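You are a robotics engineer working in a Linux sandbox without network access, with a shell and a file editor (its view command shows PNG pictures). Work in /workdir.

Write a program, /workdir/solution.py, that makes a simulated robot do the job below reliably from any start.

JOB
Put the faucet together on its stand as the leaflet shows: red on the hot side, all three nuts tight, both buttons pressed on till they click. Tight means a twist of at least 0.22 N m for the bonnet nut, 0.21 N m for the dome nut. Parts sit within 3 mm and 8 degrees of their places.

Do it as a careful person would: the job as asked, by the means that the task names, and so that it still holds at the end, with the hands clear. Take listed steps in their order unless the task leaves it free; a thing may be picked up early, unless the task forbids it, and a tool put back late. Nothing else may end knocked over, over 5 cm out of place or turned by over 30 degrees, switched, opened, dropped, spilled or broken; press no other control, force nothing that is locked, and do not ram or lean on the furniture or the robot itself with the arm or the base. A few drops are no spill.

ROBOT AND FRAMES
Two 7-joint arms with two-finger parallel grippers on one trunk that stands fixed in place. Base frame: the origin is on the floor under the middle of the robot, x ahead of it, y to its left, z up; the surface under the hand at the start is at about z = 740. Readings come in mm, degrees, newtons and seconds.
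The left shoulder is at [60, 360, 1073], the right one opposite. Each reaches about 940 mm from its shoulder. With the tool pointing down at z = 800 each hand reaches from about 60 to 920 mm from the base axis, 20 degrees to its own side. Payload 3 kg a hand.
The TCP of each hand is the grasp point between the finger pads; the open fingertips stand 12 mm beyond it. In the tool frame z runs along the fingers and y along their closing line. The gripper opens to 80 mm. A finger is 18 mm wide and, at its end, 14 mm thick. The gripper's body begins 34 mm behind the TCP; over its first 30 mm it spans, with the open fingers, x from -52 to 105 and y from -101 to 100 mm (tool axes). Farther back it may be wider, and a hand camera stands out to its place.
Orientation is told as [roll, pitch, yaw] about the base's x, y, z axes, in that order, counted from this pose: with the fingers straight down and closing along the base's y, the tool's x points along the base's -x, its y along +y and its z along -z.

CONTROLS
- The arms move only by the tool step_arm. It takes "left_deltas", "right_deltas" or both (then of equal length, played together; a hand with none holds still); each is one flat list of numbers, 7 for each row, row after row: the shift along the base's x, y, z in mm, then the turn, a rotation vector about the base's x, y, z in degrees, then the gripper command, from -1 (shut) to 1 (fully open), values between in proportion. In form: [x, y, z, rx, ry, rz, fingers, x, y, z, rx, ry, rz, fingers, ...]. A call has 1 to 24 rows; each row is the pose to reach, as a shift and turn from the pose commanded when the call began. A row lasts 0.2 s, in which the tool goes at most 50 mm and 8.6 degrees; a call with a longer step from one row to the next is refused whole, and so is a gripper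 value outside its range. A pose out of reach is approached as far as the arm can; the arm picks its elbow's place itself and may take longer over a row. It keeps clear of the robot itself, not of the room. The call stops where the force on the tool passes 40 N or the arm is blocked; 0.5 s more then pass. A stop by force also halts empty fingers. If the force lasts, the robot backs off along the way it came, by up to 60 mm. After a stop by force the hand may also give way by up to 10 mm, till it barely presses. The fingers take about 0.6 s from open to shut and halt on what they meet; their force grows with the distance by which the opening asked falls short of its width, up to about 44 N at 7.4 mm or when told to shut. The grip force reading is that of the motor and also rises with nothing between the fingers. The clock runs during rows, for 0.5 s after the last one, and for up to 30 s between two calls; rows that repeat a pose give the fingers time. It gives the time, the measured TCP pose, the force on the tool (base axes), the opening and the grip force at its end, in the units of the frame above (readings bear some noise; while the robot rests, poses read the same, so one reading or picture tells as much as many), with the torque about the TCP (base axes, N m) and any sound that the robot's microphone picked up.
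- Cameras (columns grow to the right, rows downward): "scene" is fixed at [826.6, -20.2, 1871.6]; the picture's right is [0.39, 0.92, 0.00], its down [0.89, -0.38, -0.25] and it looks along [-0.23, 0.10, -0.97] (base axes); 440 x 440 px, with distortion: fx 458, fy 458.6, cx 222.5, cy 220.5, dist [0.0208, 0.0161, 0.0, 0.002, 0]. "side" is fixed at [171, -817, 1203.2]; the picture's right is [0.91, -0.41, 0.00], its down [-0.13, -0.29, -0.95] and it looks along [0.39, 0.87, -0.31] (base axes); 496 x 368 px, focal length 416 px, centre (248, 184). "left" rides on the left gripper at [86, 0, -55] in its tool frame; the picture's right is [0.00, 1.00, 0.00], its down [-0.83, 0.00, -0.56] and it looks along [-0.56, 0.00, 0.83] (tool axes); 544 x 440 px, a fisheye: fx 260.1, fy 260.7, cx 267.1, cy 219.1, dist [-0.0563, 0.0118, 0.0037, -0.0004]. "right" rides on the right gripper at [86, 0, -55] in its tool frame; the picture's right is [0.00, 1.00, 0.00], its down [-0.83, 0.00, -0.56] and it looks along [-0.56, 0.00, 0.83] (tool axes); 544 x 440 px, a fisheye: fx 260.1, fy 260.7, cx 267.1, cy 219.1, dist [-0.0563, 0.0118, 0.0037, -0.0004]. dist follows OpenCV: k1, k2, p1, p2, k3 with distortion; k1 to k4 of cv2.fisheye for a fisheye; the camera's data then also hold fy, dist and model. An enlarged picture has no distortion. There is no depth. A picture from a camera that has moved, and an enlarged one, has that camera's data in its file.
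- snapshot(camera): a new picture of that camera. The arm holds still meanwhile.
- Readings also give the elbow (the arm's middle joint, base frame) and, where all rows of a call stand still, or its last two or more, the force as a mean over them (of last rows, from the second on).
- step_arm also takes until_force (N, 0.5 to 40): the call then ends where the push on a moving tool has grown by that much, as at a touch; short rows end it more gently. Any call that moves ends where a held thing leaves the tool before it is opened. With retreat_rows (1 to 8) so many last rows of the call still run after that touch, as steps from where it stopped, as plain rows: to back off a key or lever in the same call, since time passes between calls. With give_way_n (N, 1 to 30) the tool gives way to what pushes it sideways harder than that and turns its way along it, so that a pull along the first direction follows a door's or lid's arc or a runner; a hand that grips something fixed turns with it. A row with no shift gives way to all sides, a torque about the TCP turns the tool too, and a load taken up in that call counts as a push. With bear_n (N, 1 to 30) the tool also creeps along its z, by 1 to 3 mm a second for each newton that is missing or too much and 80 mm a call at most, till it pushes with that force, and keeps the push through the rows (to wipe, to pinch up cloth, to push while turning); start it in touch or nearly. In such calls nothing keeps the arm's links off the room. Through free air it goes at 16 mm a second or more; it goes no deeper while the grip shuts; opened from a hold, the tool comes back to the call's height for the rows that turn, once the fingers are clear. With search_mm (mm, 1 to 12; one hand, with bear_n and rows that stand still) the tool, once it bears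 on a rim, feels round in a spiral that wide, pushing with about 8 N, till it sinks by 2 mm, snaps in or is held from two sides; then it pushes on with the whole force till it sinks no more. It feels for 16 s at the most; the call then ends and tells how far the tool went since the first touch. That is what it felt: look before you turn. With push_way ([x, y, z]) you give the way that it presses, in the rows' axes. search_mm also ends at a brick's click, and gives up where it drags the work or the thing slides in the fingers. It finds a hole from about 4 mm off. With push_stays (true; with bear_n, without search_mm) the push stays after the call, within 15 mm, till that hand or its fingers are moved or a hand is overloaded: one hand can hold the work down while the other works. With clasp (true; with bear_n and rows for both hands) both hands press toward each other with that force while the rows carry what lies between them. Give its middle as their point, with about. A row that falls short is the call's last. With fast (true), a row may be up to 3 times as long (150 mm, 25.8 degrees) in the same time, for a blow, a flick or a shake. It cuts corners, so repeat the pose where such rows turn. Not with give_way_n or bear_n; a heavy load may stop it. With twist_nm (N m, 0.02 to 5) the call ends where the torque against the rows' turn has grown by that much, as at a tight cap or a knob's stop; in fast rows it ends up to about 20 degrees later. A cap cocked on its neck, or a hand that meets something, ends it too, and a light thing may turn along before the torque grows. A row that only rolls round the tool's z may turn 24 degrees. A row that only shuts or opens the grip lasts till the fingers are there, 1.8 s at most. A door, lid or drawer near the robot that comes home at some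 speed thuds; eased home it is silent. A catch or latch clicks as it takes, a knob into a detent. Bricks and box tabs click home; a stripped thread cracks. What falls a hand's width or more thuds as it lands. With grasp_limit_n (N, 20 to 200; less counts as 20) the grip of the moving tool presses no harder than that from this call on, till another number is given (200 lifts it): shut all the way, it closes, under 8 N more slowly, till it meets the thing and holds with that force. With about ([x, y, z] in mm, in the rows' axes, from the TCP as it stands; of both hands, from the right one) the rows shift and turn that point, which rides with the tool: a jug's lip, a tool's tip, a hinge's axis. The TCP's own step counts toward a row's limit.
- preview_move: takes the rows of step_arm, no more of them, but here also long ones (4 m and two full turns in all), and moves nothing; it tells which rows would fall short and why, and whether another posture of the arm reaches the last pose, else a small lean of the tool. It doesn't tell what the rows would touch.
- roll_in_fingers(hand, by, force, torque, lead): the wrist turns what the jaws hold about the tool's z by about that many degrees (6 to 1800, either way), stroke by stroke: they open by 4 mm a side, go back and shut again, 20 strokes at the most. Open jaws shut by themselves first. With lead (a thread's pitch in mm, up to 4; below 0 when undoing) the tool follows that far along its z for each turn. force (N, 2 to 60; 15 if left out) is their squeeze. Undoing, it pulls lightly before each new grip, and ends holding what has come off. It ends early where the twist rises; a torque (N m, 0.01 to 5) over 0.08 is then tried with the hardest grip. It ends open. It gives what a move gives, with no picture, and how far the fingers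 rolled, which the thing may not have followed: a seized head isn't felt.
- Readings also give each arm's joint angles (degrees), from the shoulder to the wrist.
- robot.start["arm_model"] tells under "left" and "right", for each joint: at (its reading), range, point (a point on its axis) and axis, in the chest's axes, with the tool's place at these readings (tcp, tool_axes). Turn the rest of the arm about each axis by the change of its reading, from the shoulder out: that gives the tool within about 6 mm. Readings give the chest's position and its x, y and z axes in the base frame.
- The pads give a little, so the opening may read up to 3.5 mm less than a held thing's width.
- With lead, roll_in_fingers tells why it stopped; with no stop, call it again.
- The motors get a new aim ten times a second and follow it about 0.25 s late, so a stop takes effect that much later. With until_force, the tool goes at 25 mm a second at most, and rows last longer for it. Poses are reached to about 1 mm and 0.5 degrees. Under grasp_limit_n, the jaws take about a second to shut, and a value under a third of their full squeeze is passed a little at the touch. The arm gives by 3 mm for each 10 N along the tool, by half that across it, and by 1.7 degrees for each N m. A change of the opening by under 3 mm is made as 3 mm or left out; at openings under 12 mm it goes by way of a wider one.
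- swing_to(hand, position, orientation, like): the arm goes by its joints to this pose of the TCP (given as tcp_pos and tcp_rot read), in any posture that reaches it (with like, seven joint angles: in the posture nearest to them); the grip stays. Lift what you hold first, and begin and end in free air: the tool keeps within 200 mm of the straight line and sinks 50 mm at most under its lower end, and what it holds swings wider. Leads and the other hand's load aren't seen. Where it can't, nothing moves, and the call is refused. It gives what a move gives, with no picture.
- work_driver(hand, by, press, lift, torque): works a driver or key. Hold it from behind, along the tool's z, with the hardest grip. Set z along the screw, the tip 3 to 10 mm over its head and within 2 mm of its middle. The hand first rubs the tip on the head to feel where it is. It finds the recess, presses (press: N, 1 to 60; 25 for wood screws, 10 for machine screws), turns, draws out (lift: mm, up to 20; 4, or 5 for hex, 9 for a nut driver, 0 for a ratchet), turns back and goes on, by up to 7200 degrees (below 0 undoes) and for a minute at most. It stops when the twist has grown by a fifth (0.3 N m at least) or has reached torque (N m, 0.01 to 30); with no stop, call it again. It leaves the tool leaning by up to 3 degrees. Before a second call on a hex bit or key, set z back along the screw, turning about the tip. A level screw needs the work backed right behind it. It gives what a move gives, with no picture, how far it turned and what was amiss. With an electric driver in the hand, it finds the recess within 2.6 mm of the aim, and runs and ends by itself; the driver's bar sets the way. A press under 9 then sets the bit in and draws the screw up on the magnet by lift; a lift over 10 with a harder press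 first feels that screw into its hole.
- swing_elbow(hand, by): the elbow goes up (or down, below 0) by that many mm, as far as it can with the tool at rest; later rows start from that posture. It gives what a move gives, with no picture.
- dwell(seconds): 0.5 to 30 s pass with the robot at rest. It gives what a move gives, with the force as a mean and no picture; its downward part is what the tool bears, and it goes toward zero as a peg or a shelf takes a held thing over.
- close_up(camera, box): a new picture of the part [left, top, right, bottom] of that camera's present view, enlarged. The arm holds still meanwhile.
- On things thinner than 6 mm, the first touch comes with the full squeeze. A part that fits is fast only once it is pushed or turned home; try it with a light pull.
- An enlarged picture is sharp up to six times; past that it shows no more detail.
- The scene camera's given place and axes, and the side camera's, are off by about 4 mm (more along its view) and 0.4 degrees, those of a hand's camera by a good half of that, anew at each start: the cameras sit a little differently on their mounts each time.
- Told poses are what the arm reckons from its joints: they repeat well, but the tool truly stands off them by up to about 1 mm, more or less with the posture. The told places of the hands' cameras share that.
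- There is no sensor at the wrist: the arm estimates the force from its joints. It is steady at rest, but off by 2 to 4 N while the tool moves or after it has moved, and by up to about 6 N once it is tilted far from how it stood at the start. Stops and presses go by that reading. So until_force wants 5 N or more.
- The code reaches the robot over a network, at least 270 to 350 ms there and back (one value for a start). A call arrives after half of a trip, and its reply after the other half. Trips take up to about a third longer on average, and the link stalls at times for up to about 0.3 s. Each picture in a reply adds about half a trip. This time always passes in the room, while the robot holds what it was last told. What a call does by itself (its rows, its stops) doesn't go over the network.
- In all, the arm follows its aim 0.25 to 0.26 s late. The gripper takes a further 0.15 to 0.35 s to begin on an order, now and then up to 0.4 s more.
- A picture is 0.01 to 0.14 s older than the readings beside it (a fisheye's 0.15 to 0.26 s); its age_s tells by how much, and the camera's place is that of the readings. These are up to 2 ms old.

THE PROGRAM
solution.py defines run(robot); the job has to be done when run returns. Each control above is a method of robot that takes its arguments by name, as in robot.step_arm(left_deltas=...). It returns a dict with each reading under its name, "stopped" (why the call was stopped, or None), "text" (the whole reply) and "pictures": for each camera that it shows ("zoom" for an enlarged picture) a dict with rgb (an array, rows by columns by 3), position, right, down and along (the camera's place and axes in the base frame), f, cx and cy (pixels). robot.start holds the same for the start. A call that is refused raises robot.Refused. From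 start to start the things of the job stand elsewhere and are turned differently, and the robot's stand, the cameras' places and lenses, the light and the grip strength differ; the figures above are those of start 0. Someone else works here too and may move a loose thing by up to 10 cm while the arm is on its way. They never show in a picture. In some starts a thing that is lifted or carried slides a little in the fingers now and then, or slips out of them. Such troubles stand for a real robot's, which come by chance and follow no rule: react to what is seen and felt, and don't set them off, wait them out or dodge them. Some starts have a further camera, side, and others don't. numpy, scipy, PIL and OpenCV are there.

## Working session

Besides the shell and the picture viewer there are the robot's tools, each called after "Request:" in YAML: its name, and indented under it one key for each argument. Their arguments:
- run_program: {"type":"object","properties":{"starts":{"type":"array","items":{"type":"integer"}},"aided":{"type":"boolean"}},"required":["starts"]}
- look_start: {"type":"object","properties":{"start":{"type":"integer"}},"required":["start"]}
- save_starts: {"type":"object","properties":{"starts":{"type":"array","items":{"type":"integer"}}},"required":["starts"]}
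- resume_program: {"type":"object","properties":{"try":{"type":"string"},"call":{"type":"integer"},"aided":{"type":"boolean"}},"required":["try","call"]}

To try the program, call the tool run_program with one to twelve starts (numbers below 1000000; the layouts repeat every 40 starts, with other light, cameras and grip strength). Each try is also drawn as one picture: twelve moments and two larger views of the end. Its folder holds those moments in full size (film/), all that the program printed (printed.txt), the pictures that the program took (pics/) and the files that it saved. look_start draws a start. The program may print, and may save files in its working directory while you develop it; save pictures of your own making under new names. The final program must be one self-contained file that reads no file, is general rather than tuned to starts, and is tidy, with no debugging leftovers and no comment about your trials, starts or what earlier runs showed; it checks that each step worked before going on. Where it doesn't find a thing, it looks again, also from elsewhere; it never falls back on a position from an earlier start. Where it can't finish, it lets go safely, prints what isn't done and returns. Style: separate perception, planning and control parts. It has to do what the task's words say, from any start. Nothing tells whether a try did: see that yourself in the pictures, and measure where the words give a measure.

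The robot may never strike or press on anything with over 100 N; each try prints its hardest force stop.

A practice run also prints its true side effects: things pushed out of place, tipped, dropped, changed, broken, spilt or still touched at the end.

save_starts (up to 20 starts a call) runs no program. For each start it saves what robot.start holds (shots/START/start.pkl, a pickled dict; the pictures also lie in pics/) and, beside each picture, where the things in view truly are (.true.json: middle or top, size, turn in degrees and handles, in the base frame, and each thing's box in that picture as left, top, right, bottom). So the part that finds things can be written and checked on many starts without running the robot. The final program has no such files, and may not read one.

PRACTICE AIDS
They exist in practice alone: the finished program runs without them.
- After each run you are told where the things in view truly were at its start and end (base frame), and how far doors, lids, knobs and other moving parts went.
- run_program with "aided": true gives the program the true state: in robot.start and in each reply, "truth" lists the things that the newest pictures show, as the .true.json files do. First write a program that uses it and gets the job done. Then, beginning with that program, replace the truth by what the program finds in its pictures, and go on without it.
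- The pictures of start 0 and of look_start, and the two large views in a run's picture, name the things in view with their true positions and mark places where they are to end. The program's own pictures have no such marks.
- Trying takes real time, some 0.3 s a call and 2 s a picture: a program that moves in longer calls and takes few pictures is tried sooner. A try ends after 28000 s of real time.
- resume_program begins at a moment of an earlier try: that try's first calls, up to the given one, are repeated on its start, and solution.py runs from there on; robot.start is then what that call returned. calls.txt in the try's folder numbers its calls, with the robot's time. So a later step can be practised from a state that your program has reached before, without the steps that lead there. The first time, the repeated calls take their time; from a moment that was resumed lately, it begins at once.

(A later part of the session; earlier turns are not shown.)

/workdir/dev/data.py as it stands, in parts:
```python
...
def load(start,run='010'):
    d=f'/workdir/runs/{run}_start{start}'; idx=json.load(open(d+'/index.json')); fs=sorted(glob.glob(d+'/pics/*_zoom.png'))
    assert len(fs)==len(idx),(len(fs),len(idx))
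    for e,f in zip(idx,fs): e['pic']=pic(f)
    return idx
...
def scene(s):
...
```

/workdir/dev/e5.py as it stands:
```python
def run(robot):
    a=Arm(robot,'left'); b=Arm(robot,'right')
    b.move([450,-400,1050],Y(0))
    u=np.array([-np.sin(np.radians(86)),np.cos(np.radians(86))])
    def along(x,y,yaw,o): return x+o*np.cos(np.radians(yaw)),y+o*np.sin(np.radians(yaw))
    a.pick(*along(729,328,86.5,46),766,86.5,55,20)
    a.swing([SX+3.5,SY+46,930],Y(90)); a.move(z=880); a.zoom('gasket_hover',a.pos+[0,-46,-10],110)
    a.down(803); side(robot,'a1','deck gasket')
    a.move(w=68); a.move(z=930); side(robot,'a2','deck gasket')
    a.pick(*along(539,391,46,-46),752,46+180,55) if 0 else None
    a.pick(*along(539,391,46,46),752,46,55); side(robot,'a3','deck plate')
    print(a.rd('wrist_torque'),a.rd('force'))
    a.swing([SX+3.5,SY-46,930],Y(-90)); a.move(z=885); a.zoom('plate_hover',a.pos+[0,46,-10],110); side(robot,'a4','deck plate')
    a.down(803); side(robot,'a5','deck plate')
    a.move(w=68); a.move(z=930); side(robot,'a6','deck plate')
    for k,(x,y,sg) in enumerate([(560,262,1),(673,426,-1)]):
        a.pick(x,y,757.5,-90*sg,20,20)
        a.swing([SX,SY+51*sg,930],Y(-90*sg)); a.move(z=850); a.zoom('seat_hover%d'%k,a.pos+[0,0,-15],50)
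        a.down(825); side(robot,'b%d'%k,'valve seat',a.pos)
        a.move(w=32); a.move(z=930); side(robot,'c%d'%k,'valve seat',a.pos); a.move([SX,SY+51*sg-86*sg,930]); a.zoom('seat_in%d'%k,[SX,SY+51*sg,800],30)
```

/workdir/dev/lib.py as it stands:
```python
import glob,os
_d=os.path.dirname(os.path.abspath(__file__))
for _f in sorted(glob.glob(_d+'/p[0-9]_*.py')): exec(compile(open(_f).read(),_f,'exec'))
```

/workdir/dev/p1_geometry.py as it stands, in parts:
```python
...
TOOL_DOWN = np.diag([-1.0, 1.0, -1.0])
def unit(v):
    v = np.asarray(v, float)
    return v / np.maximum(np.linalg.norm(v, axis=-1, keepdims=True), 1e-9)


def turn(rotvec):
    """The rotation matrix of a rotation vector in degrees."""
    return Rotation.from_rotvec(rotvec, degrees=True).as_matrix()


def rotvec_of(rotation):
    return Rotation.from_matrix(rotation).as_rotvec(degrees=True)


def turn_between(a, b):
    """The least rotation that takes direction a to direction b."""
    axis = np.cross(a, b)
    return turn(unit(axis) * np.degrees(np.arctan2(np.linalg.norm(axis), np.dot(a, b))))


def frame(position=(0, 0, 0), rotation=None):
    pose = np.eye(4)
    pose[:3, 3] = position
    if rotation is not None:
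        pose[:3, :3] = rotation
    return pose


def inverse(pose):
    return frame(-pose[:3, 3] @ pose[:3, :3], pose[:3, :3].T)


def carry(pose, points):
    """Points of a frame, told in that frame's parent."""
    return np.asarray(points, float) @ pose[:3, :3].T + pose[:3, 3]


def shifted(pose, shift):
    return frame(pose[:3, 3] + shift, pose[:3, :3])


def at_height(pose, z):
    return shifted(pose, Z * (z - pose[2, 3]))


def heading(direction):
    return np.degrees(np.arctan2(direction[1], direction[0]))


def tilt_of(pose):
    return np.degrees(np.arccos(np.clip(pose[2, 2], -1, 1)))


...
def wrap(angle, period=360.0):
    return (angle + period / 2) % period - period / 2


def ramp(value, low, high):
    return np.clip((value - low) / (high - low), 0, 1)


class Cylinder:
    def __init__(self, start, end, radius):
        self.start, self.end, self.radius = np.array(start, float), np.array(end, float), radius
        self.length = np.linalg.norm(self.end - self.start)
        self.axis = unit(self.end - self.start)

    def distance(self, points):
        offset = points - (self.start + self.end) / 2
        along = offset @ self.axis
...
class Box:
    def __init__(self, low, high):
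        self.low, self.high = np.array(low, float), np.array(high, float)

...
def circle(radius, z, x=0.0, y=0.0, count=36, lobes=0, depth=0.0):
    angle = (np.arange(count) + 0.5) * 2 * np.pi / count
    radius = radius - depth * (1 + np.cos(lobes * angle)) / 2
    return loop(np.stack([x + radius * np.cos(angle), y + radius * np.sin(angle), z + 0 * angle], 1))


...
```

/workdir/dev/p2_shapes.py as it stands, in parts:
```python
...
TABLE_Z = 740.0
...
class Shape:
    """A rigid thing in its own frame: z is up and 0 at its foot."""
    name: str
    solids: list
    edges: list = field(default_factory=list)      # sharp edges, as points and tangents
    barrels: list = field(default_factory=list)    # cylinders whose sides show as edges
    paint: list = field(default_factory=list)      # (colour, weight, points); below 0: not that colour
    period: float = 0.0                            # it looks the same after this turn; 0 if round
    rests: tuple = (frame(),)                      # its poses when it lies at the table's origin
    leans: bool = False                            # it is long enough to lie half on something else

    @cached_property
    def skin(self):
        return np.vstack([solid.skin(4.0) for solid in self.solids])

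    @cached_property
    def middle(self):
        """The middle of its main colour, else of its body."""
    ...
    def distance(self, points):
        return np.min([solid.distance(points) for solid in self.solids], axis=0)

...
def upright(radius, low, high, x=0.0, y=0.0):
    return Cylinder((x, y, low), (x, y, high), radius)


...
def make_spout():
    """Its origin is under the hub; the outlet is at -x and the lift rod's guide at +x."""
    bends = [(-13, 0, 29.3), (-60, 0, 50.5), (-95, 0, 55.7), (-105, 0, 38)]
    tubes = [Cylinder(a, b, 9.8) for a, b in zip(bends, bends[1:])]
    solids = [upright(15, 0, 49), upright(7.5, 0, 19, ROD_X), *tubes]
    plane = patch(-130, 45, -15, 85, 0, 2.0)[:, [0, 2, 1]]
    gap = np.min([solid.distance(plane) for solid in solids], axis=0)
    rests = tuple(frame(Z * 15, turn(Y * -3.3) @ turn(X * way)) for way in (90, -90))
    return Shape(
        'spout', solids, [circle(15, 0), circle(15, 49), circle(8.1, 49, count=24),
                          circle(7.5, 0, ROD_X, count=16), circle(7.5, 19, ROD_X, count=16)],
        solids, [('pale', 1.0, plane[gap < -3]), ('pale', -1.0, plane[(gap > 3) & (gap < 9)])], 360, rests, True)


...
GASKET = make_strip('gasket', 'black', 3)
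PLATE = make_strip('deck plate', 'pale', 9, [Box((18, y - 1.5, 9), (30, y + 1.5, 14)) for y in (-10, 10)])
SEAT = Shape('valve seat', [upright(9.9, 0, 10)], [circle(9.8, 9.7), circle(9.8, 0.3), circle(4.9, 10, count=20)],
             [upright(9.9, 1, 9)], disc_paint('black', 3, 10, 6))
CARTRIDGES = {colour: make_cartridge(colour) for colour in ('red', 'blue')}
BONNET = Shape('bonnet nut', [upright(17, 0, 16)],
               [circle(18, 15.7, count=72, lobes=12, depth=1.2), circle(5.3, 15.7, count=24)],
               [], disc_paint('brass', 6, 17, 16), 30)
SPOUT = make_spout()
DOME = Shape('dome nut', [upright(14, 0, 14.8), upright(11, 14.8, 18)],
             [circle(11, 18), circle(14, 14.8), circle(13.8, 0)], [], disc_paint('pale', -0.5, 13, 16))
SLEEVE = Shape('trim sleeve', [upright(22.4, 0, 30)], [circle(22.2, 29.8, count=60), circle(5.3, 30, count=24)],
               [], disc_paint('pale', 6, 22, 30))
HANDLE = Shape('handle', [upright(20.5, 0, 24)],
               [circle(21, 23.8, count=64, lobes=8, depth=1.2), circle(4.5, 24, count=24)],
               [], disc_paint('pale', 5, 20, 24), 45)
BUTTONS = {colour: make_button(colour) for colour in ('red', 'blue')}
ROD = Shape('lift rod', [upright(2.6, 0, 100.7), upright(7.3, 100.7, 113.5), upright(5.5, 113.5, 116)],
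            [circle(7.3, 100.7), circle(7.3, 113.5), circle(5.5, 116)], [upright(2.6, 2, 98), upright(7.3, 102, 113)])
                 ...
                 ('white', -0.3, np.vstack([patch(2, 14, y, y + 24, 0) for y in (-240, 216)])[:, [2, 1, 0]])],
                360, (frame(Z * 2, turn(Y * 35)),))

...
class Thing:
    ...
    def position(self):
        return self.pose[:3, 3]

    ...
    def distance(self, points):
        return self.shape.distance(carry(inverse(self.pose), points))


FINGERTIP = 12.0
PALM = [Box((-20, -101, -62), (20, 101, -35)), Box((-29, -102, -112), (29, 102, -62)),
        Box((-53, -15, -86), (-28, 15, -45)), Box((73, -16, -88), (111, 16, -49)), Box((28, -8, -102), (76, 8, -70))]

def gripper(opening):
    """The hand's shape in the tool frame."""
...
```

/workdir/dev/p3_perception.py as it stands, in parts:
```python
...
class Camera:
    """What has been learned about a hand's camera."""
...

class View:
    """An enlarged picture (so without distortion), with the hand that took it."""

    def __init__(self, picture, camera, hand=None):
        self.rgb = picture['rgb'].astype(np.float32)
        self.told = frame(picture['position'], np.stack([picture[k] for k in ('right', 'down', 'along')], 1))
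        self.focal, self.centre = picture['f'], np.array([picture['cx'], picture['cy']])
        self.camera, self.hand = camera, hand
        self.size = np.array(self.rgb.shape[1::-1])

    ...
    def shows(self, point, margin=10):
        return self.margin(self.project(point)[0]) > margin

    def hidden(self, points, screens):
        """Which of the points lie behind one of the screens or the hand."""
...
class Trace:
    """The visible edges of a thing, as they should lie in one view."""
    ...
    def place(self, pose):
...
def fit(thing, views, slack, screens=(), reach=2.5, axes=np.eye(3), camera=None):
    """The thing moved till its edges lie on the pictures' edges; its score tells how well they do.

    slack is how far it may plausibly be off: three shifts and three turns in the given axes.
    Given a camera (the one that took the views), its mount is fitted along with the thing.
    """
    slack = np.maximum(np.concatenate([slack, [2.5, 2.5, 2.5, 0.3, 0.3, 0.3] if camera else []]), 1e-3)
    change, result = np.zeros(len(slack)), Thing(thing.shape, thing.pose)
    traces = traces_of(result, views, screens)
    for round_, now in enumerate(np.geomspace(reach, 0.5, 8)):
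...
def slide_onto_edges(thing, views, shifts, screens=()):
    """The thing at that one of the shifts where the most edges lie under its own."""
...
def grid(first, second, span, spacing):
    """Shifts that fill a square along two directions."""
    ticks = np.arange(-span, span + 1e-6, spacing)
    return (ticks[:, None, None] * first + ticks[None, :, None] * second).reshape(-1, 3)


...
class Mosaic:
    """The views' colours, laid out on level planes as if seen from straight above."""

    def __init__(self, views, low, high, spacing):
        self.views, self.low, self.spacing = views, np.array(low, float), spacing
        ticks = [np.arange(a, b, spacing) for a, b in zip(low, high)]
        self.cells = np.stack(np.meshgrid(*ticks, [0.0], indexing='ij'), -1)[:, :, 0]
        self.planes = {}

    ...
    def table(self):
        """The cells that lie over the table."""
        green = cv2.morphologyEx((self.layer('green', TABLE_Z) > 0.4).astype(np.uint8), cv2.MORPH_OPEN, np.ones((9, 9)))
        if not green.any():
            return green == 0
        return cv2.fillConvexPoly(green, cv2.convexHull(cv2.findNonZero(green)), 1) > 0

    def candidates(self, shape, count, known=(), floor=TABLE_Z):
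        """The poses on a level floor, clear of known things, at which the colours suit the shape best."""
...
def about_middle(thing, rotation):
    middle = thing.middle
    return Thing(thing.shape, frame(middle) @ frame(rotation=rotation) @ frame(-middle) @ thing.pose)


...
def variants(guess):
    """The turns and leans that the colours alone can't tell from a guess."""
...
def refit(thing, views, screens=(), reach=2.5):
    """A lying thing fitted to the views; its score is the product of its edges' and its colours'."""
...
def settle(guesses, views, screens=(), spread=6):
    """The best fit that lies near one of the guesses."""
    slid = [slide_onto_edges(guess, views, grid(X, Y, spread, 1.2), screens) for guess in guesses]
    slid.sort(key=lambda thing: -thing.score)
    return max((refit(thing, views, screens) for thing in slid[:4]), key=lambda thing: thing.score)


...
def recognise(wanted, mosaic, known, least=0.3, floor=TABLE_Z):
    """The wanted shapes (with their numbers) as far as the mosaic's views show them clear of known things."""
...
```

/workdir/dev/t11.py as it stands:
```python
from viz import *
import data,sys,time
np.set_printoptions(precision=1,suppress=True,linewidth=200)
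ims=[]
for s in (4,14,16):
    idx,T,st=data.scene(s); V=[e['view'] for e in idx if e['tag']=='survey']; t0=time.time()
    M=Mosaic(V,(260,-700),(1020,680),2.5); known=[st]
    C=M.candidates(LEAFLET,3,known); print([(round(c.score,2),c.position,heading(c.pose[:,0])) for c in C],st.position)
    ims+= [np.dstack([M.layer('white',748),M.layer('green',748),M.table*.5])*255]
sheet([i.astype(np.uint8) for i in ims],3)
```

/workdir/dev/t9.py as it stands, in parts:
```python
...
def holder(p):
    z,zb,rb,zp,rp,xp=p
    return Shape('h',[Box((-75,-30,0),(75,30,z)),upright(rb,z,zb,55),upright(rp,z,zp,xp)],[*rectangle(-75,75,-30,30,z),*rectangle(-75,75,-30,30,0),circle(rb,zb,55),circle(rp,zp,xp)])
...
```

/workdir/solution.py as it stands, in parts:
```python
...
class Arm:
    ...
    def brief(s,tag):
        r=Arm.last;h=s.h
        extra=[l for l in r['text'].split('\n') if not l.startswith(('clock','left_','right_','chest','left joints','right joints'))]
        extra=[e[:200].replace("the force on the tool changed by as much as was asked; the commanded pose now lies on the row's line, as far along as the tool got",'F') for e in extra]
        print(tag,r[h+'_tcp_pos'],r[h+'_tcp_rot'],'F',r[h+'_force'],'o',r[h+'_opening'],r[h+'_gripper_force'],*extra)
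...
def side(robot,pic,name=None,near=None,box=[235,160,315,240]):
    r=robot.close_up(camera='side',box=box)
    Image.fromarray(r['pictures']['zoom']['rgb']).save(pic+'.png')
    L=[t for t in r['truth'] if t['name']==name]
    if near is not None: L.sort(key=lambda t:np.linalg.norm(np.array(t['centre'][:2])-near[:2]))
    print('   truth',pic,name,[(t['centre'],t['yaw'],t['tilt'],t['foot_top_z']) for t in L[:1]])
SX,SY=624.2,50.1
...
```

```bash
cd /workdir/dev
python - <<'E'
s=open('p2_shapes.py').read()
s=s.replace("""        return np.vstack([solid.skin(4.0) for solid in self.solids])""","""        return np.vstack([solid.skin(self.spacing) for solid in self.solids])""")
s=s.replace("""    leans: bool = False  ""","""    spacing: float = 4.0                           # of the points that stand for its surface
    leans: bool = False  """)
s=s.replace("360, rests, True)","360, rests, leans=True)")
s=s.replace("360, (frame(Z * 2, turn(Y * 35)),))","360, (frame(Z * 2, turn(Y * 35)),), spacing=12)")
s=s.replace("Box((28, -8, -102), (76, 8, -70))]","Box((28, -8, -102), (76, 8, -70)),\n        upright(55, -260, -112)]")
open('p2_shapes.py','w').write(s)
E
cat > p4_planning.py <<'E'
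# ======================================================================== planning

TRAVEL_Z = 890.0        # the hand and its load pass over everything on the table at this height
MOST_STRETCH, EASY_STRETCH = 706.0, 660.0       # from the shoulder to the wrist
MOST_TWIST, EASY_TWIST = 150.0, 110.0           # of the last joint, from the middle of its range

# Where each part is gripped: the height of the TCP over the part's foot, and the part's width there.
GRIPS = {GASKET: (8, 55), PLATE: (13, 55), SEAT: (17, 20), BONNET: (18, 35), DOME: (14.5, 28), SLEEVE: (24, 45),
         HANDLE: (18, 40), ROD: (110, 14.6), SPOUT: (36, 30),
         **{shape: (48, 8) for shape in CARTRIDGES.values()}, **{shape: (14, 22) for shape in BUTTONS.values()}}


class Reach:
    """What an arm can reach with its elbow up."""
    UPPER_ARM, FOREARM, WRIST_LINK, HAND = 327.0, 393.0, 88.0, 207.0

    def __init__(self, start, side):
        model = start['arm_model'][side]
        self.shoulder = np.array(start['chest position']) + np.array(model['point'][0]) @ start['chest axes']
        self.middle_twist = np.mean(model['range'][6]) * np.sign(np.dot(model['axis'][6], model['tool_axes'][2]) * -1)

    def posture(self, pose):
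        """The stretch and the twist with which the arm holds the tool in a pose."""
        fingers = pose[:3, 2]
        wrist = flange = pose[:3, 3] - self.HAND * fingers
        for _ in range(3):
            stretch, way = np.linalg.norm(wrist - self.shoulder), unit(wrist - self.shoulder)
            cosine = (self.FOREARM ** 2 + stretch ** 2 - self.UPPER_ARM ** 2) / (2 * self.FOREARM * stretch)
            forearm = turn(unit(np.cross(Z, way)) * (np.degrees(np.arccos(min(cosine, 1.0))) - 12)) @ way
            link = unit(forearm - (forearm @ fingers) * fingers)
            wrist = flange - self.WRIST_LINK * link
        twist = np.degrees(np.arctan2(np.cross(link, pose[:3, 0]) @ fingers, -link @ pose[:3, 0]))
        return np.linalg.norm(wrist - self.shoulder), wrap(twist - self.middle_twist)

    def cost(self, pose, room=0.0):
        """How awkward a pose is; infinite if it is out of reach or leaves less room than asked to twist."""
        stretch, twist = self.posture(pose)
        twist = abs(twist) + room
        if stretch > MOST_STRETCH or twist > MOST_TWIST:
            return np.inf
        return stretch / 600 + 3 * ramp(stretch, EASY_STRETCH, MOST_STRETCH) + \
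            twist / 200 + 2 * ramp(twist, EASY_TWIST, MOST_TWIST)

    def route(self, start, goal, step=45.0):
        """Poses along the straight line to a goal that turn the way round which the last joint allows."""
        first, last = start[:3, :3], goal[:3, :3]
        swing = rotvec_of(turn_between(first[:, 2], last[:, 2]))
        roll = rotvec_of(last @ (turn(swing) @ first).T) @ -last[:, 2]
        unrolled = self.posture(frame(goal[:3, 3], turn(swing) @ first))[1]
        drift = wrap(unrolled - self.posture(start)[1])
        wanted = self.posture(goal)[1] - self.posture(start)[1] - drift
        roll += 360 * round((wanted - roll) / 360) * (abs(roll) > 25)
        shift = goal[:3, 3] - start[:3, 3]
        count = int(np.ceil(max(1, np.linalg.norm(shift) / step, np.hypot(np.linalg.norm(swing), roll) / 8)))
        return [frame(start[:3, 3] + share * shift, turn(share * swing) @ first @ turn(-Z * share * roll))
                for share in np.arange(1, count + 1) / count]


@dataclass(eq=False)
class Grasp:
    pose: np.ndarray        # of the tool, in the part's frame
    width: float
    cost: float = 0.0
    play: float = 12.0      # how much wider than the part the fingers open

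    @property
    def opening(self):
        return self.width + self.play


def tool_pose(position, yaw=0.0, lean=0.0):
    """The tool pointing down, then leaning about its closing line (above 0: the camera rises)."""
    return frame(position, turn(Z * yaw) @ turn(Y * lean) @ TOOL_DOWN)


def plain_grasps(shape):
    """The grasps with which a part can be put in its place."""
    height, width = GRIPS[shape]
    if shape in (GASKET, PLATE):        # beside the middle, so that the post passes between palm and camera
        return [Grasp(tool_pose((3.5, way * 45, height), way * 90), width) for way in (1, -1)]
    yaws = (0, 180) if shape is SPOUT else np.arange(0, 360, shape.period or 15)
    return [Grasp(tool_pose(Z * height, yaw), width) for yaw in yaws]


def carrying_grasps(thing):
    """All grasps with which a part can be taken from where it lies, leaning ones too."""
    if thing.shape is SPOUT:
        side, upright_ones = np.sign(thing.pose[2, 1]), []
        for tube, share in ((thing.shape.solids[2], 0.7), (thing.shape.solids[3], 0.45)):
            point = tube.start + share * (tube.end - tube.start) + Y * side * 1.5
            for along in (tube.axis, -tube.axis):
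                axes = np.stack([along, np.cross(-side * Y, along), -side * Y], 1)
                upright_ones.append(Grasp(frame(point, axes), 2 * tube.radius))
    elif thing.shape in (GASKET, PLATE):
        height, width = GRIPS[thing.shape]
        upright_ones = [Grasp(tool_pose((3.5, y, height), yaw), width, abs(y) / 40)
                        for y in (-55, -45, -20, 0, 20, 45, 55) for yaw in (90, -90)]
    else:
        upright_ones = plain_grasps(thing.shape)
    grasps = []
    for grasp in upright_ones:
        pad = grasp.pose @ frame(Z * 6)
        for lean in (0, 15, -15, 28, -28, 40, -40):
            pose = pad @ frame(rotation=turn(Y * lean)) @ frame(Z * -6)
            tips = carry(thing.pose @ pose, [(9, 0, FINGERTIP), (-9, 0, FINGERTIP)])[:, 2].min()
            rise = thing.pose[2, :3] * max(0.0, TABLE_Z + 1 - tips)
            grasps.append(Grasp(shifted(pose, rise), grasp.width, grasp.cost + abs(lean) / 10))
    return grasps


class Obstacles:
    """The things around a place, as points, also lowered: what comes from above has to pass them."""
    DROPS = (0, 12, 25, 50, 80, 120)

    def __init__(self, things, place, span=260):
        self.things, self.points, self.owners = things, np.zeros((0, 3)), np.zeros(0, int)
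        for index, thing in enumerate(things):
            skin = thing.skin[np.linalg.norm(thing.skin[:, :2] - place[:2], axis=1) < span]
            if len(skin):
                points = np.vstack([skin - Z * drop for drop in self.DROPS])
                points = points[points[:, 2] > TABLE_Z]
                points = points[np.unique(np.rint(points / 3) @ [1, 1e3, 1e6], return_index=True)[1]]
                self.points = np.vstack([self.points, points])
                self.owners = np.append(self.owners, np.full(len(points), index))

    def clearance(self, body, above=-np.inf):
        """How near a body comes to the points above a height (30 at most), and to which thing."""
        local = carry(inverse(body.pose), self.points)
        best, owner = 30.0, None
        for solid in body.shape.solids:
            low, high = solid.bounds
            near = np.all((local > low - best) & (local < high + best), 1) & (self.points[:, 2] > above)
            if near.any():
                distances = solid.distance(local[near])
                if distances.min() < best:
                    best, owner = distances.min(), self.things[self.owners[near][distances.argmin()]]
        return best, owner

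    def hide(self, tool, point):
        """Whether something stands between the hand's camera and a point."""
        ray = point + np.linspace(0.1, 1, 25)[:, None] * (carry(tool, (86, 0, -55)) - point)
        return any(thing.distance(ray).min() < 0 for thing in self.things)


def crowding(clearance):
    return np.inf if clearance < 1.5 else 4 * ramp(-clearance, -12, -1.5) ** 2


def lowest_point(pose, opening):
    corners = np.vstack([np.stack(np.meshgrid(*np.transpose(solid.bounds)), -1).reshape(-1, 3)
                         for solid in gripper(opening).solids[:-1]])
    return carry(pose, corners)[:, 2].min()


def rate_grasps(reach, thing, grasps, obstacles, enough=6):
    """The best of the grasps that are free and in reach, with their whole costs; also the things in the way."""
    costs = [grasp.cost + max(reach.cost(thing.pose @ grasp.pose),
                              reach.cost(at_height(thing.pose @ grasp.pose, TRAVEL_Z + 30))) for grasp in grasps]
    rated, blockers = [], []
    for index in np.argsort(costs):
        if costs[index] == np.inf or (len(rated) >= enough and costs[index] > rated[enough - 1].cost):
            break
        grasp = grasps[index]
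        tool = thing.pose @ grasp.pose
        for play in (12, 5):
            clearance, blocker = obstacles.clearance(Thing(gripper(grasp.width + play), tool))
            if clearance > 4:
                break
        if crowding(clearance) == np.inf:
            blockers.append(blocker)
        elif lowest_point(tool, grasp.width + play) > TABLE_Z - 1:
            cost = costs[index] + crowding(clearance) + (play < 12) + 2 * obstacles.hide(tool, tool[:3, 3] - Z * 5)
            rated = sorted([*rated, Grasp(grasp.pose, grasp.width, cost, play)], key=lambda other: other.cost)
    return rated, blockers


def rate_goals(reach, grasp, goals, obstacles, room=0.0):
    """The part's goals that the hand can reach with this grasp, as (cost, goal), the best first.

    room is how far the hand must be able to twist either way there.
    """
    rated = []
    for goal in goals:
        tool = goal @ grasp.pose
        cost = max(reach.cost(tool, room), reach.cost(shifted(tool, Z * 100), room))
        for twist in np.linspace(-room, room, 5 if room else 1) if cost < np.inf else ():
            hand = Thing(gripper(grasp.width + 9), tool @ frame(rotation=turn(Z * twist)))
            cost += crowding(obstacles.clearance(hand)[0] + 1) / (5 if room else 1)
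        if cost < np.inf:
            rated.append((cost, goal))
    return sorted(rated, key=lambda entry: entry[0])


def travel_height(tool, load=None):
    """The height of the TCP at which the hand, turned like this, and its load pass over everything."""
    lowest = lowest_point(tool, 40)
    if load is not None:
        lowest = min(lowest, carry(tool, load.skin)[:, 2].min())
    return TRAVEL_Z + tool[2, 3] - lowest


E
python - <<'E'
s=open('p1_geometry.py').read()
s=s.replace("""        self.axis = unit(self.end - self.start)
""","""        self.axis = unit(self.end - self.start)
        bulge = radius * np.sqrt(np.maximum(1 - self.axis ** 2, 0))
        self.bounds = np.minimum(self.start, self.end) - bulge, np.maximum(self.start, self.end) + bulge
""")
s=s.replace("self.low, self.high = np.array(low, float), np.array(high, float)","self.bounds = self.low, self.high = np.array(low, float), np.array(high, float)")
open('p1_geometry.py','w').write(s)
E
cat > t12.py <<'E'
from lib import *
import pickle
for s in (0,3):
  st=pickle.load(open(f'/workdir/shots/{s}/start.pkl','rb'))
  for h in('left','right'):
    R=Reach(st,h); P=frame(st[h+'_tcp_pos'],Rotation.from_euler('xyz',st[h+'_tcp_rot'],degrees=True).as_matrix()@TOOL_DOWN)
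    m=st['arm_model'][h]; print(h,R.shoulder,R.middle_twist,R.posture(P),np.linalg.norm(np.array(m['point'][5])-m['point'][0]),m['at'][6], np.dot(m['axis'][6],np.array(m['tool_axes'])[:,2]))
    for y in(-170,170): r=R.route(P,tool_pose([625,0,900],y)); print(y,[round(R.posture(p)[1]) for p in r[::4]],np.abs(r[-1]-tool_pose([625,0,900],y)).max().round(6))
E
python t12.py
```

```text
left [  60.172  359.988 1072.9  ] -45.0 (np.float64(374.8549020656817), np.float64(57.85147982474126)) 375.0875764404894 9.84 -0.99999736
-170 [52, 26, -1, -29, -57, -85] 0.0
170 [51, 24, -3, -32, -61, -90] 0.0
right [  60.028 -360.012 1072.9  ] 45.0 (np.float64(554.378835508664), np.float64(-69.15759888728962)) 554.310887499064 24.77 0.99999996
-170 [-62, -31, -1, 29, 59, 90] 0.0
170 [-62, -33, -3, 26, 56, 85] 0.0
left [  60.072  359.788 1072.9  ] -45.0 (np.float64(456.4061834463989), np.float64(57.2424301488216)) 456.36710004118396 10.22 -0.99999996
-170 [51, 25, -2, -29, -57, -85] 0.0
170 [51, 23, -4, -33, -61, -90] 0.0
right [  59.928 -360.212 1072.9  ] 45.0 (np.float64(567.3492811857877), np.float64(-59.179074326031696)) 567.0238531137821 14.5 1.00000121
-170 [-52, -24, 5, 33, 62, 91] 0.0
170 [-52, -25, 2, 30, 58, 85] 0.0
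```

```bash
cd /workdir/dev; cat > p5_control.py <<'E'
# ========================================================================= control

MOST_ROWS = 24


class Trouble(Exception):
    """Something didn't go as it should."""


class Link:
    """The robot, with its newest readings."""

    def __init__(self, robot):
        self.robot, self.readings = robot, dict(robot.start)

    def call(self, name, **arguments):
        try:
            reply = getattr(self.robot, name)(**arguments)
        except self.robot.Refused as refusal:
            raise Trouble(f'{name} was refused: {refusal}') from refusal
        self.readings.update(reply)
        return reply


class Arm:
    """One arm with its gripper and its camera."""

    def __init__(self, link, side):
        self.link, self.side = link, side
        self.outward = 1 if side == 'left' else -1
        self.reach, self.camera = Reach(link.readings, side), Camera()
        self.aim = self.pose            # the pose last commanded
        self.fingers = 1.0              # the gripper's command
        self.load = None                # the thing in the fingers, in the tool frame
        picture = link.readings['pictures'][side]
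        self.lens = {key: picture[key] for key in ('f', 'cx', 'cy', 'dist')}
        self.picture_size = np.array(picture['rgb'].shape[1::-1])
        self.eye = inverse(self.pose) @ pose_of_picture(picture)

    def reading(self, name):
        return np.array(self.link.readings[f'{self.side}_{name}'])

    @property
    def pose(self):
        angles = Rotation.from_euler('xyz', self.reading('tcp_rot'), degrees=True)
        return frame(self.reading('tcp_pos'), angles.as_matrix() @ TOOL_DOWN)

    @property
    def opening(self):
        return float(self.reading('opening'))

    @property
    def hand(self):
        return Thing(gripper(self.opening), self.pose)

    @property
    def held(self):
        return Thing(self.load.shape, self.pose @ self.load.pose)

    def rows(self, poses):
        return [float(number) for pose in poses for number in
                (*(pose[:3, 3] - self.aim[:3, 3]), *rotvec_of(pose[:3, :3] @ self.aim[:3, :3].T), self.fingers)]

    def follow(self, poses, **options):
        """Go through the poses, a row each; tells why the arm stopped, if it did."""
        for first in range(0, len(poses), MOST_ROWS - 4):
            part = poses[first:first + MOST_ROWS - 4]
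            reply = self.link.call('step_arm', **{f'{self.side}_deltas': self.rows(part)}, **options)
            self.aim = part[-1]
            if reply['stopped'] or 'bear_n' in options or np.linalg.norm((self.pose - self.aim)[:3, 3]) > 2:
                self.aim = self.pose
            if reply['stopped']:
                return reply['stopped']
        return None

    def move(self, *goals, step=45.0):
        """Go straight to each goal in turn, through free air."""
        poses = [self.aim]
        for goal in goals:
            poses += self.reach.route(poses[-1], goal, step)
        stopped = self.follow(poses[1:])
        miss = inverse(goals[-1]) @ self.pose
        if stopped or np.linalg.norm(miss[:3, 3]) > 4 or np.linalg.norm(rotvec_of(miss[:3, :3])) > 3:
            raise Trouble(f'the {self.side} arm fell short of a pose ({stopped or "out of reach"})')

    def travel(self, goal, step=45.0):
        """Go up, over everything on the table, and down to a goal."""
        height = max(travel_height(self.aim, self.load), travel_height(goal, self.load))
        way = [at_height(self.aim, height)] * bool(self.aim[2, 3] < height) + \
              [at_height(goal, height)] * bool(goal[2, 3] < height)
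        self.move(*way, goal, step=step)

    def park(self):
        rest = tool_pose((380, 520 * self.outward, 1060))
        if np.linalg.norm(self.aim - rest) > 10:
            self.travel(rest)

    def feel(self, shift, force=8.0, step=2.0):
        """Move by a shift till something is touched; tells whether something was."""
        return bool(self.follow(self.reach.route(self.aim, shifted(self.aim, shift), step), until_force=force))

    def press(self, force, rows=6, **options):
        """Push along the fingers with a force."""
        self.follow([self.aim] * rows, bear_n=force, **options)

    def set_opening(self, width):
        """The fingers go to this opening during the next move."""
        self.fingers = float(np.clip(width / 40 - 1, -1, 1))

    def open(self, width):
        self.set_opening(width)
        self.load = None
        self.follow([self.aim])

    def shut(self, force=200.0):
        self.set_opening(0)
        self.follow([self.aim], grasp_limit_n=force)

    def close_up(self, box):
        box = np.clip(np.rint(box), 0, np.tile(self.picture_size, 2)).astype(int)
        reply = self.link.call('close_up', camera=self.side, box=box.tolist())
        return View(reply['pictures']['zoom'], self.camera, self.hand)

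    def look(self, point, span):
        """A view of what lies within a span of a point."""
        ray = carry(inverse(self.pose @ self.eye), point)
        angle = np.arctan2(np.hypot(*ray[:2]), ray[2])
        bent = angle * (1 + np.dot(self.lens['dist'], angle ** np.array([2, 4, 6, 8])))
        centre = np.array([self.lens['cx'], self.lens['cy']]) + self.lens['f'] * bent * unit(ray[:2])
        half = self.lens['f'] * np.clip(np.arctan2(span, np.linalg.norm(ray)), 0.15, 0.7)
        centre = np.clip(centre, half, self.picture_size - half)
        return self.close_up([*(centre - half), *(centre + half)])


E
python - <<'E'
s=open('p3_perception.py').read()
s=s.replace("""        self.told = frame(picture['position'], np.stack([picture[k] for k in ('right', 'down', 'along')], 1))
""","""        self.told = pose_of_picture(picture)
""")
s=s.replace('''class View:''','''def pose_of_picture(picture):
    return frame(picture['position'], np.stack([picture[key] for key in ('right', 'down', 'along')], 1))


class View:''')
s=s.rstrip()+'''


class Scene:
    """What is known to be on the table."""

    def __init__(self):
        self.stand = {}         # its pose as each hand sees it
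        self.furniture = []     # the leaflet, the rack and the rod's holder
        self.loose = []         # the parts that lie about
        self.built = []         # the parts on the stand, in its frame

    def assembly(self, side):
        stand = self.stand[side]
        return [Thing(STAND, stand)] + [Thing(part.shape, stand @ part.pose) for part in self.built]

    def things(self, side, without=None):
        return [thing for thing in self.assembly(side) + self.furniture + self.loose if thing is not without]

    def around(self, side, thing, span=150):
        """The other things that may hide one."""
        return [other for other in self.things(side, thing) if other.distance(thing.middle) < span]

    def missing(self, held=()):
        """The parts whose places aren't known, with their numbers."""
        known = [thing.shape for thing in [*self.loose, *self.built, *held]]
        return {shape: number - known.count(shape) for shape, number in LOOSE_PARTS.items()
                if number > known.count(shape)}

    def take_stock(self, side, mosaic):
        """Find the furniture and the parts that are still unknown."""
        if GASKET in self.missing():
            self.loose += recognise({GASKET: 1}, mosaic, self.things(side), floor=TABLE_Z + RACK.height)
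        have = [thing.shape for thing in self.furniture]
        self.furniture += recognise({shape: 1 for shape in (LEAFLET, RACK, HOLDER) if shape not in have},
                                    mosaic, self.things(side))
        if ROD not in [thing.shape for thing in self.loose + self.built]:
            self.loose += [Thing(ROD, holder.pose @ frame(ROD_SOCKET)) for holder in self.furniture
                           if holder.shape is HOLDER]
        self.loose += recognise(self.missing(), mosaic, self.things(side))

    def review(self, side, view):
        """Forget the parts that a view shows to be gone, and look in it for the missing ones."""
        count = len(self.loose)
        for thing in [thing for thing in self.loose if thing.shape is not ROD]:
            others = self.around(side, thing)
            spots = carry(thing.pose, thing.shape.paint[0][2][::7])
            if view.shows(spots, 15).all() and view.hidden(spots, others).mean() < 0.2:
                if refit(thing, [view], others).score < 0.2 and settle([thing], [view], others).score < 0.25:
                    self.loose.remove(thing)
        if len(self.loose) < count:
            self.loose += recognise(self.missing(), Mosaic([view]), self.things(side), 0.45)


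'''
s=s.replace('''    def __init__(self, views, low, high, spacing):
        self.views, self.low, self.spacing = views, np.array(low, float), spacing
        ticks = [np.arange(a, b, spacing) for a, b in zip(low, high)]''','''    low, high, spacing = np.array([240.0, -760.0]), np.array([1060.0, 760.0]), 2.5

    def __init__(self, views):
        self.views = views
        ticks = [np.arange(a, b, self.spacing) for a, b in zip(self.low, self.high)]''')
open('p3_perception.py','w').write(s)
E
sed -i 's/Mosaic(V,(260,-700),(1020,680),2.5)/Mosaic(V)/' t10.py t11.py
cat > p6_job.py <<'E'
# ============================================================================= job

@dataclass(eq=False)
class Step:
    title: str
    shape: Shape
    place: tuple            # of the part's foot, in the stand's frame
    entry: float            # the height of its foot from which it may touch the stand
    action: str
    room: float = 0.0       # how far the hand twists either way there


class Job:
    def __init__(self, robot):
        self.link = Link(robot)
        self.arms = [Arm(self.link, side) for side in ('left', 'right')]
        self.scene = Scene()

    def other(self, arm):
        return self.arms[arm is self.arms[0]]

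    # ---- looking

    def sweep(self, arm):
        """Views from above of the arm's half of the table."""
        self.other(arm).park()
        views = []
        for x, y, lean in ((500, 430, 12), (740, 430, 0), (720, 140, 0), (500, 140, 12)):
            arm.travel(tool_pose((x, y * arm.outward, 1060), lean=lean))
            views.append(arm.look(carry(arm.pose, (38, 0, 125)), 102))
        arm.camera.table_colour = np.median([view.rgb[::4, ::4] for view in views], axis=(0, 1, 2))
        return views

    def calibrate(self, arm, guess):
        """Learn where the stand is for this hand, and how its camera sits, from six views."""
        self.other(arm).park()
        views = []
        for x, y, z, yaw in ((0, 45, 130, 90), (0, -45, 190, 90), (-50, 0, 190, 0), (40, 0, 130, 0),
                             (0, -45, 130, -90), (0, 45, 190, -90)):
            pose = tool_pose(guess.position + (x, y, z), yaw)
            if arm.reach.cost(pose) < np.inf:
                arm.travel(pose)
                views.append(arm.look(guess.position, 125))
        slid = [slide_onto_edges(about_middle(guess, turn(Z * yaw)), views, grid(X, Y, 8, 1)) for yaw in range(-4, 5, 2)]
        stand = fit(max(slid, key=lambda thing: thing.score), views, [5, 5, 0, 0, 0, 3], reach=6, camera=arm.camera)
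        log('calibrated', arm.side, stand, len(views))
        if stand.score < 0.45:
            raise Trouble('the stand was not seen clearly')
        self.scene.stand[arm.side] = stand.pose

    def survey(self):
        views = [view for arm in self.arms for view in self.sweep(arm)]
        if len(self.scene.stand) < 2:
            guesses = Mosaic(views).candidates(STAND, 1)
            if not guesses:
                raise Trouble('the stand was not found')
            for arm in self.arms[::-1]:
                self.calibrate(arm, guesses[0])
        self.scene.loose = []
        self.scene.take_stock('right', Mosaic(views))
        log('survey; missing', [shape.name for shape in self.scene.missing()], len(self.scene.furniture))

    def locate(self, arm, thing, views):
        """Refit a lying part to close views."""
        others = self.scene.around(arm.side, thing)
        if thing.shape is ROD:
            found = fit(thing, views, [1.5, 1.5, 0, 2, 2, 0], others, reach=4)
        else:
            found = refit(thing, views, others)
            if found.score < 0.55 or thing.shape.period:
                found = max(found, settle(variants(found), views, others, 4), key=lambda fitted: fitted.score - 0.03)
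        log('  locate', found, 'moved', found.position - thing.position)
        if found.score < 0.3:
            raise Trouble(f'the {thing.shape.name} is not where it was')
        thing.pose = found.pose

    def measure_load(self, arm):
        """Refit the part in the fingers."""
        held = arm.held
        view = arm.look(held.middle, max(held.shape.radius, held.shape.height / 2) + 12)
        found = fit(held, [view], [1.5, 0.2, 1.5, 0.5, 3, 0.5], axes=arm.pose[:3, :3])
        change = inverse(arm.pose) @ found.pose @ inverse(arm.load.pose)
        log('  in hand', found, 'shift', carry(change, (0, 0, 0)), 'turn', rotvec_of(change[:3, :3]), show=(view, [found]))
        arm.load = Thing(held.shape, inverse(arm.pose) @ found.pose, found.score)

    # ---- taking

    def goals(self, step, side):
        yaws = [0] if step.shape.period == 360 else range(0, 360, 15)
        return [self.scene.stand[side] @ frame(step.place, turn(Z * yaw)) for yaw in yaws]

    def plan(self, step):
        """The best (arm, part, grasp, goal) with which one hand can do a step."""
        plans = []
        for thing in [thing for thing in self.scene.loose if thing.shape is step.shape]:
            for arm in self.arms:
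                things = self.scene.things(arm.side, thing)
                grasps, _ = rate_grasps(arm.reach, thing, plain_grasps(step.shape), Obstacles(things, thing.position))
                goals = self.goals(step, arm.side)
                obstacles = Obstacles(things, goals[0][:3, 3])
                for grasp in grasps[:1] if len(goals) > 1 else grasps:
                    for cost, goal in rate_goals(arm.reach, grasp, goals, obstacles, step.room)[:1]:
                        plans.append((cost + grasp.cost, arm, thing, grasp, goal))
        log('plans', [(round(p[0], 1), p[1].side) for p in plans])
        return min(plans, key=lambda plan: plan[0])[1:] if plans else None

    def pick(self, arm, thing, grasp):
        """Take a part from where it lies."""
        self.other(arm).park()
        arm.set_opening(grasp.opening)
        tool = thing.pose @ grasp.pose
        arm.travel(at_height(tool, travel_height(tool)))
        self.scene.review(arm.side, arm.look(thing.middle, 130))
        span = max(thing.shape.radius, thing.shape.height / 2) + 15
        views = [arm.look(thing.middle, span)]
        self.locate(arm, thing, views)
        if not thing.shape.leans:
            grasp = Grasp(inverse(thing.pose) @ frame(carry(thing.pose, grasp.pose[:3, 3]), tool[:3, :3]), grasp.width)
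        tool = thing.pose @ grasp.pose
        drop = max(thing.skin[:, 2].max() - lowest_point(tool, grasp.opening), 0) + 6
        arm.move(shifted(tool, Z * (drop + 15)), shifted(tool, Z * drop))
        views = views * thing.shape.leans + [arm.look(thing.middle, span)]
        self.locate(arm, thing, views)
        tool = thing.pose @ grasp.pose
        arm.move(shifted(tool, Z * drop))
        if arm.feel(-Z * drop, 12, 4) and arm.pose[2, 3] > tool[2, 3] + 2.5:
            raise Trouble(f'the fingers met something beside the {thing.shape.name}')
        if not thing.shape.leans:
            self.locate(arm, thing, [arm.look(thing.middle, span)])
        arm.shut()
        log('  gripped', arm.opening, arm.reading('gripper_force'), (inverse(tool) @ arm.pose)[:3, 3])
        self.scene.loose.remove(thing)
        if not grasp.width - 4.5 < arm.opening < grasp.width + 2.5:
            raise Trouble(f'the fingers missed the {thing.shape.name}')
        load = inverse(arm.pose) @ thing.pose
        load[1, 3] = inverse(grasp.pose)[1, 3]
        arm.load = Thing(thing.shape, load)
        self.measure_load(arm)
        arm.move(shifted(arm.aim, Z * 30), step=15)

    # ---- placing

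    def height(self, arm):
        """Of the held part's foot over the deck."""
        return (inverse(self.scene.stand[arm.side]) @ arm.held.pose)[2, 3]

    def align(self, arm, goal, height):
        """Bring the held part straight over its goal, to a height over the deck."""
        over = at_height(goal, self.scene.stand[arm.side][2, 3] + height)
        arm.aim = arm.pose
        arm.move(over @ inverse(arm.load.pose), step=10)
        log('  aligned', (inverse(over) @ arm.held.pose)[:3, 3], rotvec_of((inverse(over) @ arm.held.pose)[:3, :3]))

    def hover(self, arm, step, goal):
        """Carry the held part over its goal and check both there; gives the goal as seen from there."""
        tool = shifted(goal, Z * (step.entry + 6 - step.place[2])) @ inverse(arm.load.pose)
        arm.travel(shifted(tool, Z * 20))
        arm.move(tool, step=10)
        self.measure_load(arm)
        stand, *built = self.scene.assembly(arm.side)
        view = arm.look(stand.position, 125)
        seen = fit(stand, [view], [0.5, 0.5, 0.3, 0, 0, 0.15], [*built, arm.held], reach=1.5)
        log('  stand', seen, seen.position - stand.position, show=(view, [seen], [*built, arm.held]))
        return goal


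def run(robot):
    Job(robot).survey()
E
cat > harness.py <<'E'

# ---- dev harness
import pickle, io, base64, zlib, time
from PIL import Image
np.set_printoptions(precision=2, suppress=True, linewidth=200)
SHAPES = {s.name: s for s in [STAND, ROD, HOLDER, RACK, LEAFLET, *LOOSE_PARTS]}
class Counted:
    def __init__(s, robot, n=0): s.r, s.n, s.start, s.Refused, s.last = robot, n, robot.start, robot.Refused, robot.start
    def __getattr__(s, k):
        def f(**a):
            s.n += 1; r = getattr(s.r, k)(**a); s.last = r
            for t in r.get('truth', []): pass
            if 'sound' in r.get('text', '').lower() or 'click' in r.get('text', '') or 'thud' in r.get('text', ''): print('   [%d] heard:' % s.n, extra(r))
            return r
        return f
def extra(r):
    return ' | '.join(l[:260] for l in r['text'].split('\n') if not l.startswith(('clock', 'left_', 'right_', 'chest', 'left joints', 'right joints')))
ROBOT = None; SHOWN = [0]
def fmt(a):
    if isinstance(a, Thing): return '%s@%s y%.1f t%.1f s%.2f' % (a.shape.name, a.position.round(1), heading(a.pose[:, 0]), tilt_of(a.pose), a.score)
    if isinstance(a, (float, np.floating)): return '%.2f' % a
    return str(a)
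def log(*a, show=None):
    print('[%d]' % ROBOT.n, *map(fmt, a))
    if show:
        view, things = show[:2]; im = view.rgb.astype(np.uint8).copy()
        for t in things:
            for u in Trace(view, t, show[2] if len(show) > 2 else ()).pixels: cv2.circle(im, tuple((u * 16).astype(int).tolist()), 12, (255, 0, 255), -1, cv2.LINE_AA, 4)
        Image.fromarray(im).save('v%03d.jpg' % ROBOT.n, quality=88)
class P(pickle.Pickler):
    def persistent_id(s, o):
        if isinstance(o, Shape): return o.name
        if isinstance(o, Link): return 'link'
class U(pickle.Unpickler):
    def persistent_load(s, k): return s.link if k == 'link' else SHAPES[k]
def save(job, name, **more):
    with open('ck_%s.pkl' % name, 'wb') as f: P(f).dump((ROBOT.n, {k: v for k, v in job.__dict__.items() if k != 'views'}, more))
    print('[%d] checkpoint %s' % (ROBOT.n, name))
def begin(robot):
    global ROBOT
    ROBOT = Counted(robot)
    if not CHECKPOINT: return Job(ROBOT), {}
    u = U(io.BytesIO(base64.b64decode(CHECKPOINT))); u.link = Link(ROBOT); n, d, more = u.load()
    ROBOT.n = n; job = Job.__new__(Job); job.__dict__.update(d); return job, more
def state(arm, tag=''):
    r = ROBOT.last
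    print('[%d]' % ROBOT.n, tag, arm.reading('tcp_pos'), 'F', arm.reading('force'), 'T', arm.reading('wrist_torque'), 'o', arm.opening, extra(r).replace("the force on the tool changed by as much as was asked; the commanded pose now lies on the row's line, as far along as the tool got", 'F'))
def side(job, name=None, half=70, up=35):
    p = SIDE; c = job.scene.stand['right'][:3, 3] + Z * up; q = carry(inverse(pose_of_picture(p)), c); u = np.array([p['cx'], p['cy']]) + p['f'] * q[:2] / q[2]; h = p['f'] * half / q[2]
    r = ROBOT.close_up(camera='side', box=[int(x) for x in (*(u - h), *(u + h))]); Image.fromarray(r['pictures']['zoom']['rgb']).save('s%03d.jpg' % ROBOT.n, quality=88)
    print('[%d] side' % ROBOT.n, [(t['name'], t['centre'], t['yaw'], t['tilt'], t['foot_top_z']) for t in r.get('truth', []) if (name is None or name in t['name']) and np.hypot(t['centre'][0] - c[0], t['centre'][1] - c[1]) < 70])
SIDE = dict(position=np.array([171, -817, 1203.2]), right=np.array([0.91, -0.41, 0.00]), down=np.array([-0.13, -0.29, -0.95]), along=np.array([0.39, 0.87, -0.31]), f=416, cx=248, cy=184)
E
cat > build.py <<'E'
import glob,sys,base64,pickle,io
d='/workdir/dev/'
src=''.join(open(f).read().rstrip()+'\n\n\n' for f in sorted(glob.glob(d+'p[0-9]_*.py')))
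ck=''
if len(sys.argv)>2:
    ck=base64.b64encode(open(sys.argv[2],'rb').read()).decode()
    class U(pickle.Unpickler):
        def persistent_load(s,k): return k
        def find_class(s,m,n):
            return super().find_class(m,n) if m.startswith('numpy') or m in('builtins','collections') else type(n,(),{'__init__':lambda *a:None})
    print('resume at call',U(open(sys.argv[2],'rb')).load()[0])
open('/workdir/solution.py','w').write(src+open(d+'harness.py').read()+'CHECKPOINT=%r\n'%ck+open(d+sys.argv[1]).read())
E
cat > x1.py <<'E'
def run(robot):
    job,_=begin(robot); job.survey(); save(job,'survey')
    step=Step('gasket',GASKET,(0,0,0),75,'')
    arm,thing,grasp,goal=job.plan(step); job.pick(arm,thing,grasp); goal=job.hover(arm,step,goal)
    job.align(arm,goal,77); job.align(arm,goal,66); save(job,'hover',arm=arm,goal=goal); job.measure_load(arm); side(job,'gasket')
    arm.feel(-Z*33,8,2); state(arm,'h %.1f'%job.height(arm)); job.measure_load(arm); side(job,'gasket')
    arm.feel(-Z*(job.height(arm)-2),8,2); state(arm,'h %.1f'%job.height(arm)); side(job,'gasket')
    arm.open(63); arm.move(shifted(arm.aim,Z*90)); side(job,'gasket')
E
python build.py x1.py
```

```text
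(no output)
```

Request:
run_program:
  starts: [0]
  aided: true

```text
start 0: the program crashed; ended at 67 s after 35 calls; force stops 0; side effects: none; picture: runs/011_start0/film.png
truly, at the start (base frame, mm): deck gasket middle [729.0, 328.0, 759.0], turned -94.0 degrees; deck plate middle [539.0, 391.0, 747.0], turned 46.0 degrees; valve seat middle [673.0, 426.0, 745.0], turned 22.0 degrees; red cartridge middle [468.0, 116.0, 770.0], turned -121.0 degrees; trim sleeve middle [666.0, -260.0, 755.0], turned 88.0 degrees; faucet handle middle [392.0, -95.0, 752.0], turned -36.0 degrees; valve seat middle [560.0, 262.0, 745.0], turned 29.0 degrees; blue cartridge middle [645.0, -94.0, 770.0], turned 158.0 degrees; trim sleeve middle [747.0, -335.0, 755.0], turned 8.0 degrees; faucet handle middle [585.0, -205.0, 752.0], turned 114.0 degrees; faucet spout middle [720.0, 98.0, 753.0], turned 54.0 degrees; lift rod middle [815.0, -111.0, 810.0], turned -61.0 degrees; bonnet nut middle [387.0, 250.0, 748.0], turned -113.0 degrees; red index button middle [513.0, 84.0, 745.0], turned 154.0 degrees; bonnet nut middle [830.0, 103.0, 748.0], turned -7.0 degrees; blue index button middle [443.0, 40.0, 745.0], turned 124.0 degrees
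truly, at the end (base frame, mm): deck gasket middle [729.0, 328.0, 759.0], turned -94.0 degrees; deck plate middle [539.0, 391.0, 747.0], turned 46.0 degrees; valve seat middle [673.0, 426.0, 745.0], turned 22.0 degrees; red cartridge middle [468.0, 116.0, 770.0], turned -121.0 degrees; trim sleeve middle [666.0, -260.0, 755.0], turned 88.0 degrees; faucet handle middle [392.0, -95.0, 752.0], turned -36.0 degrees; valve seat middle [560.0, 262.0, 745.0], turned 29.0 degrees; blue cartridge middle [645.0, -94.0, 770.0], turned 158.0 degrees; trim sleeve middle [747.0, -335.0, 755.0], turned 8.0 degrees; faucet handle middle [585.0, -205.0, 752.0], turned 114.0 degrees; faucet spout middle [720.0, 98.0, 753.0], turned 54.0 degrees; lift rod middle [815.0, -111.0, 810.0], turned -61.0 degrees; bonnet nut middle [387.0, 250.0, 748.0], turned -113.0 degrees; red index button middle [513.0, 84.0, 745.0], turned 154.0 degrees; bonnet nut middle [830.0, 103.0, 748.0], turned -7.0 degrees; blue index button middle [443.0, 40.0, 745.0], turned 124.0 degrees
[26] calibrated right stand@[624.1  50.2 790. ] y-0.1 t0.0 s0.89 4
[35] calibrated left stand@[624.5  50.5 790. ] y0.1 t0.0 s0.91 4
[35] survey; missing [] 3
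Traceback (most recent call last):
  File "solution.py", line 1335, in run
    job,_=begin(robot); job.survey(); save(job,'survey')
                                      ~~~~^^^^^^^^^^^^^^
  File "solution.py", line 1317, in save
    with open('ck_%s.pkl' % name, 'wb') as f: P(f).dump((ROBOT.n, {k: v for k, v in job.__dict__.items() if k != 'views'}, more))
                                              ~~~~~~~~~^^^^^^^^^^^^^^^^^^^^^^^^^^^^^^^^^^^^^^^^^^^^^^^^^^^^^^^^^^^^^^^^^^^^^^^^^^
_pickle.PicklingError: Can't pickle <class '<run_path>.Arm'>: import of module '<run_path>' failed
```

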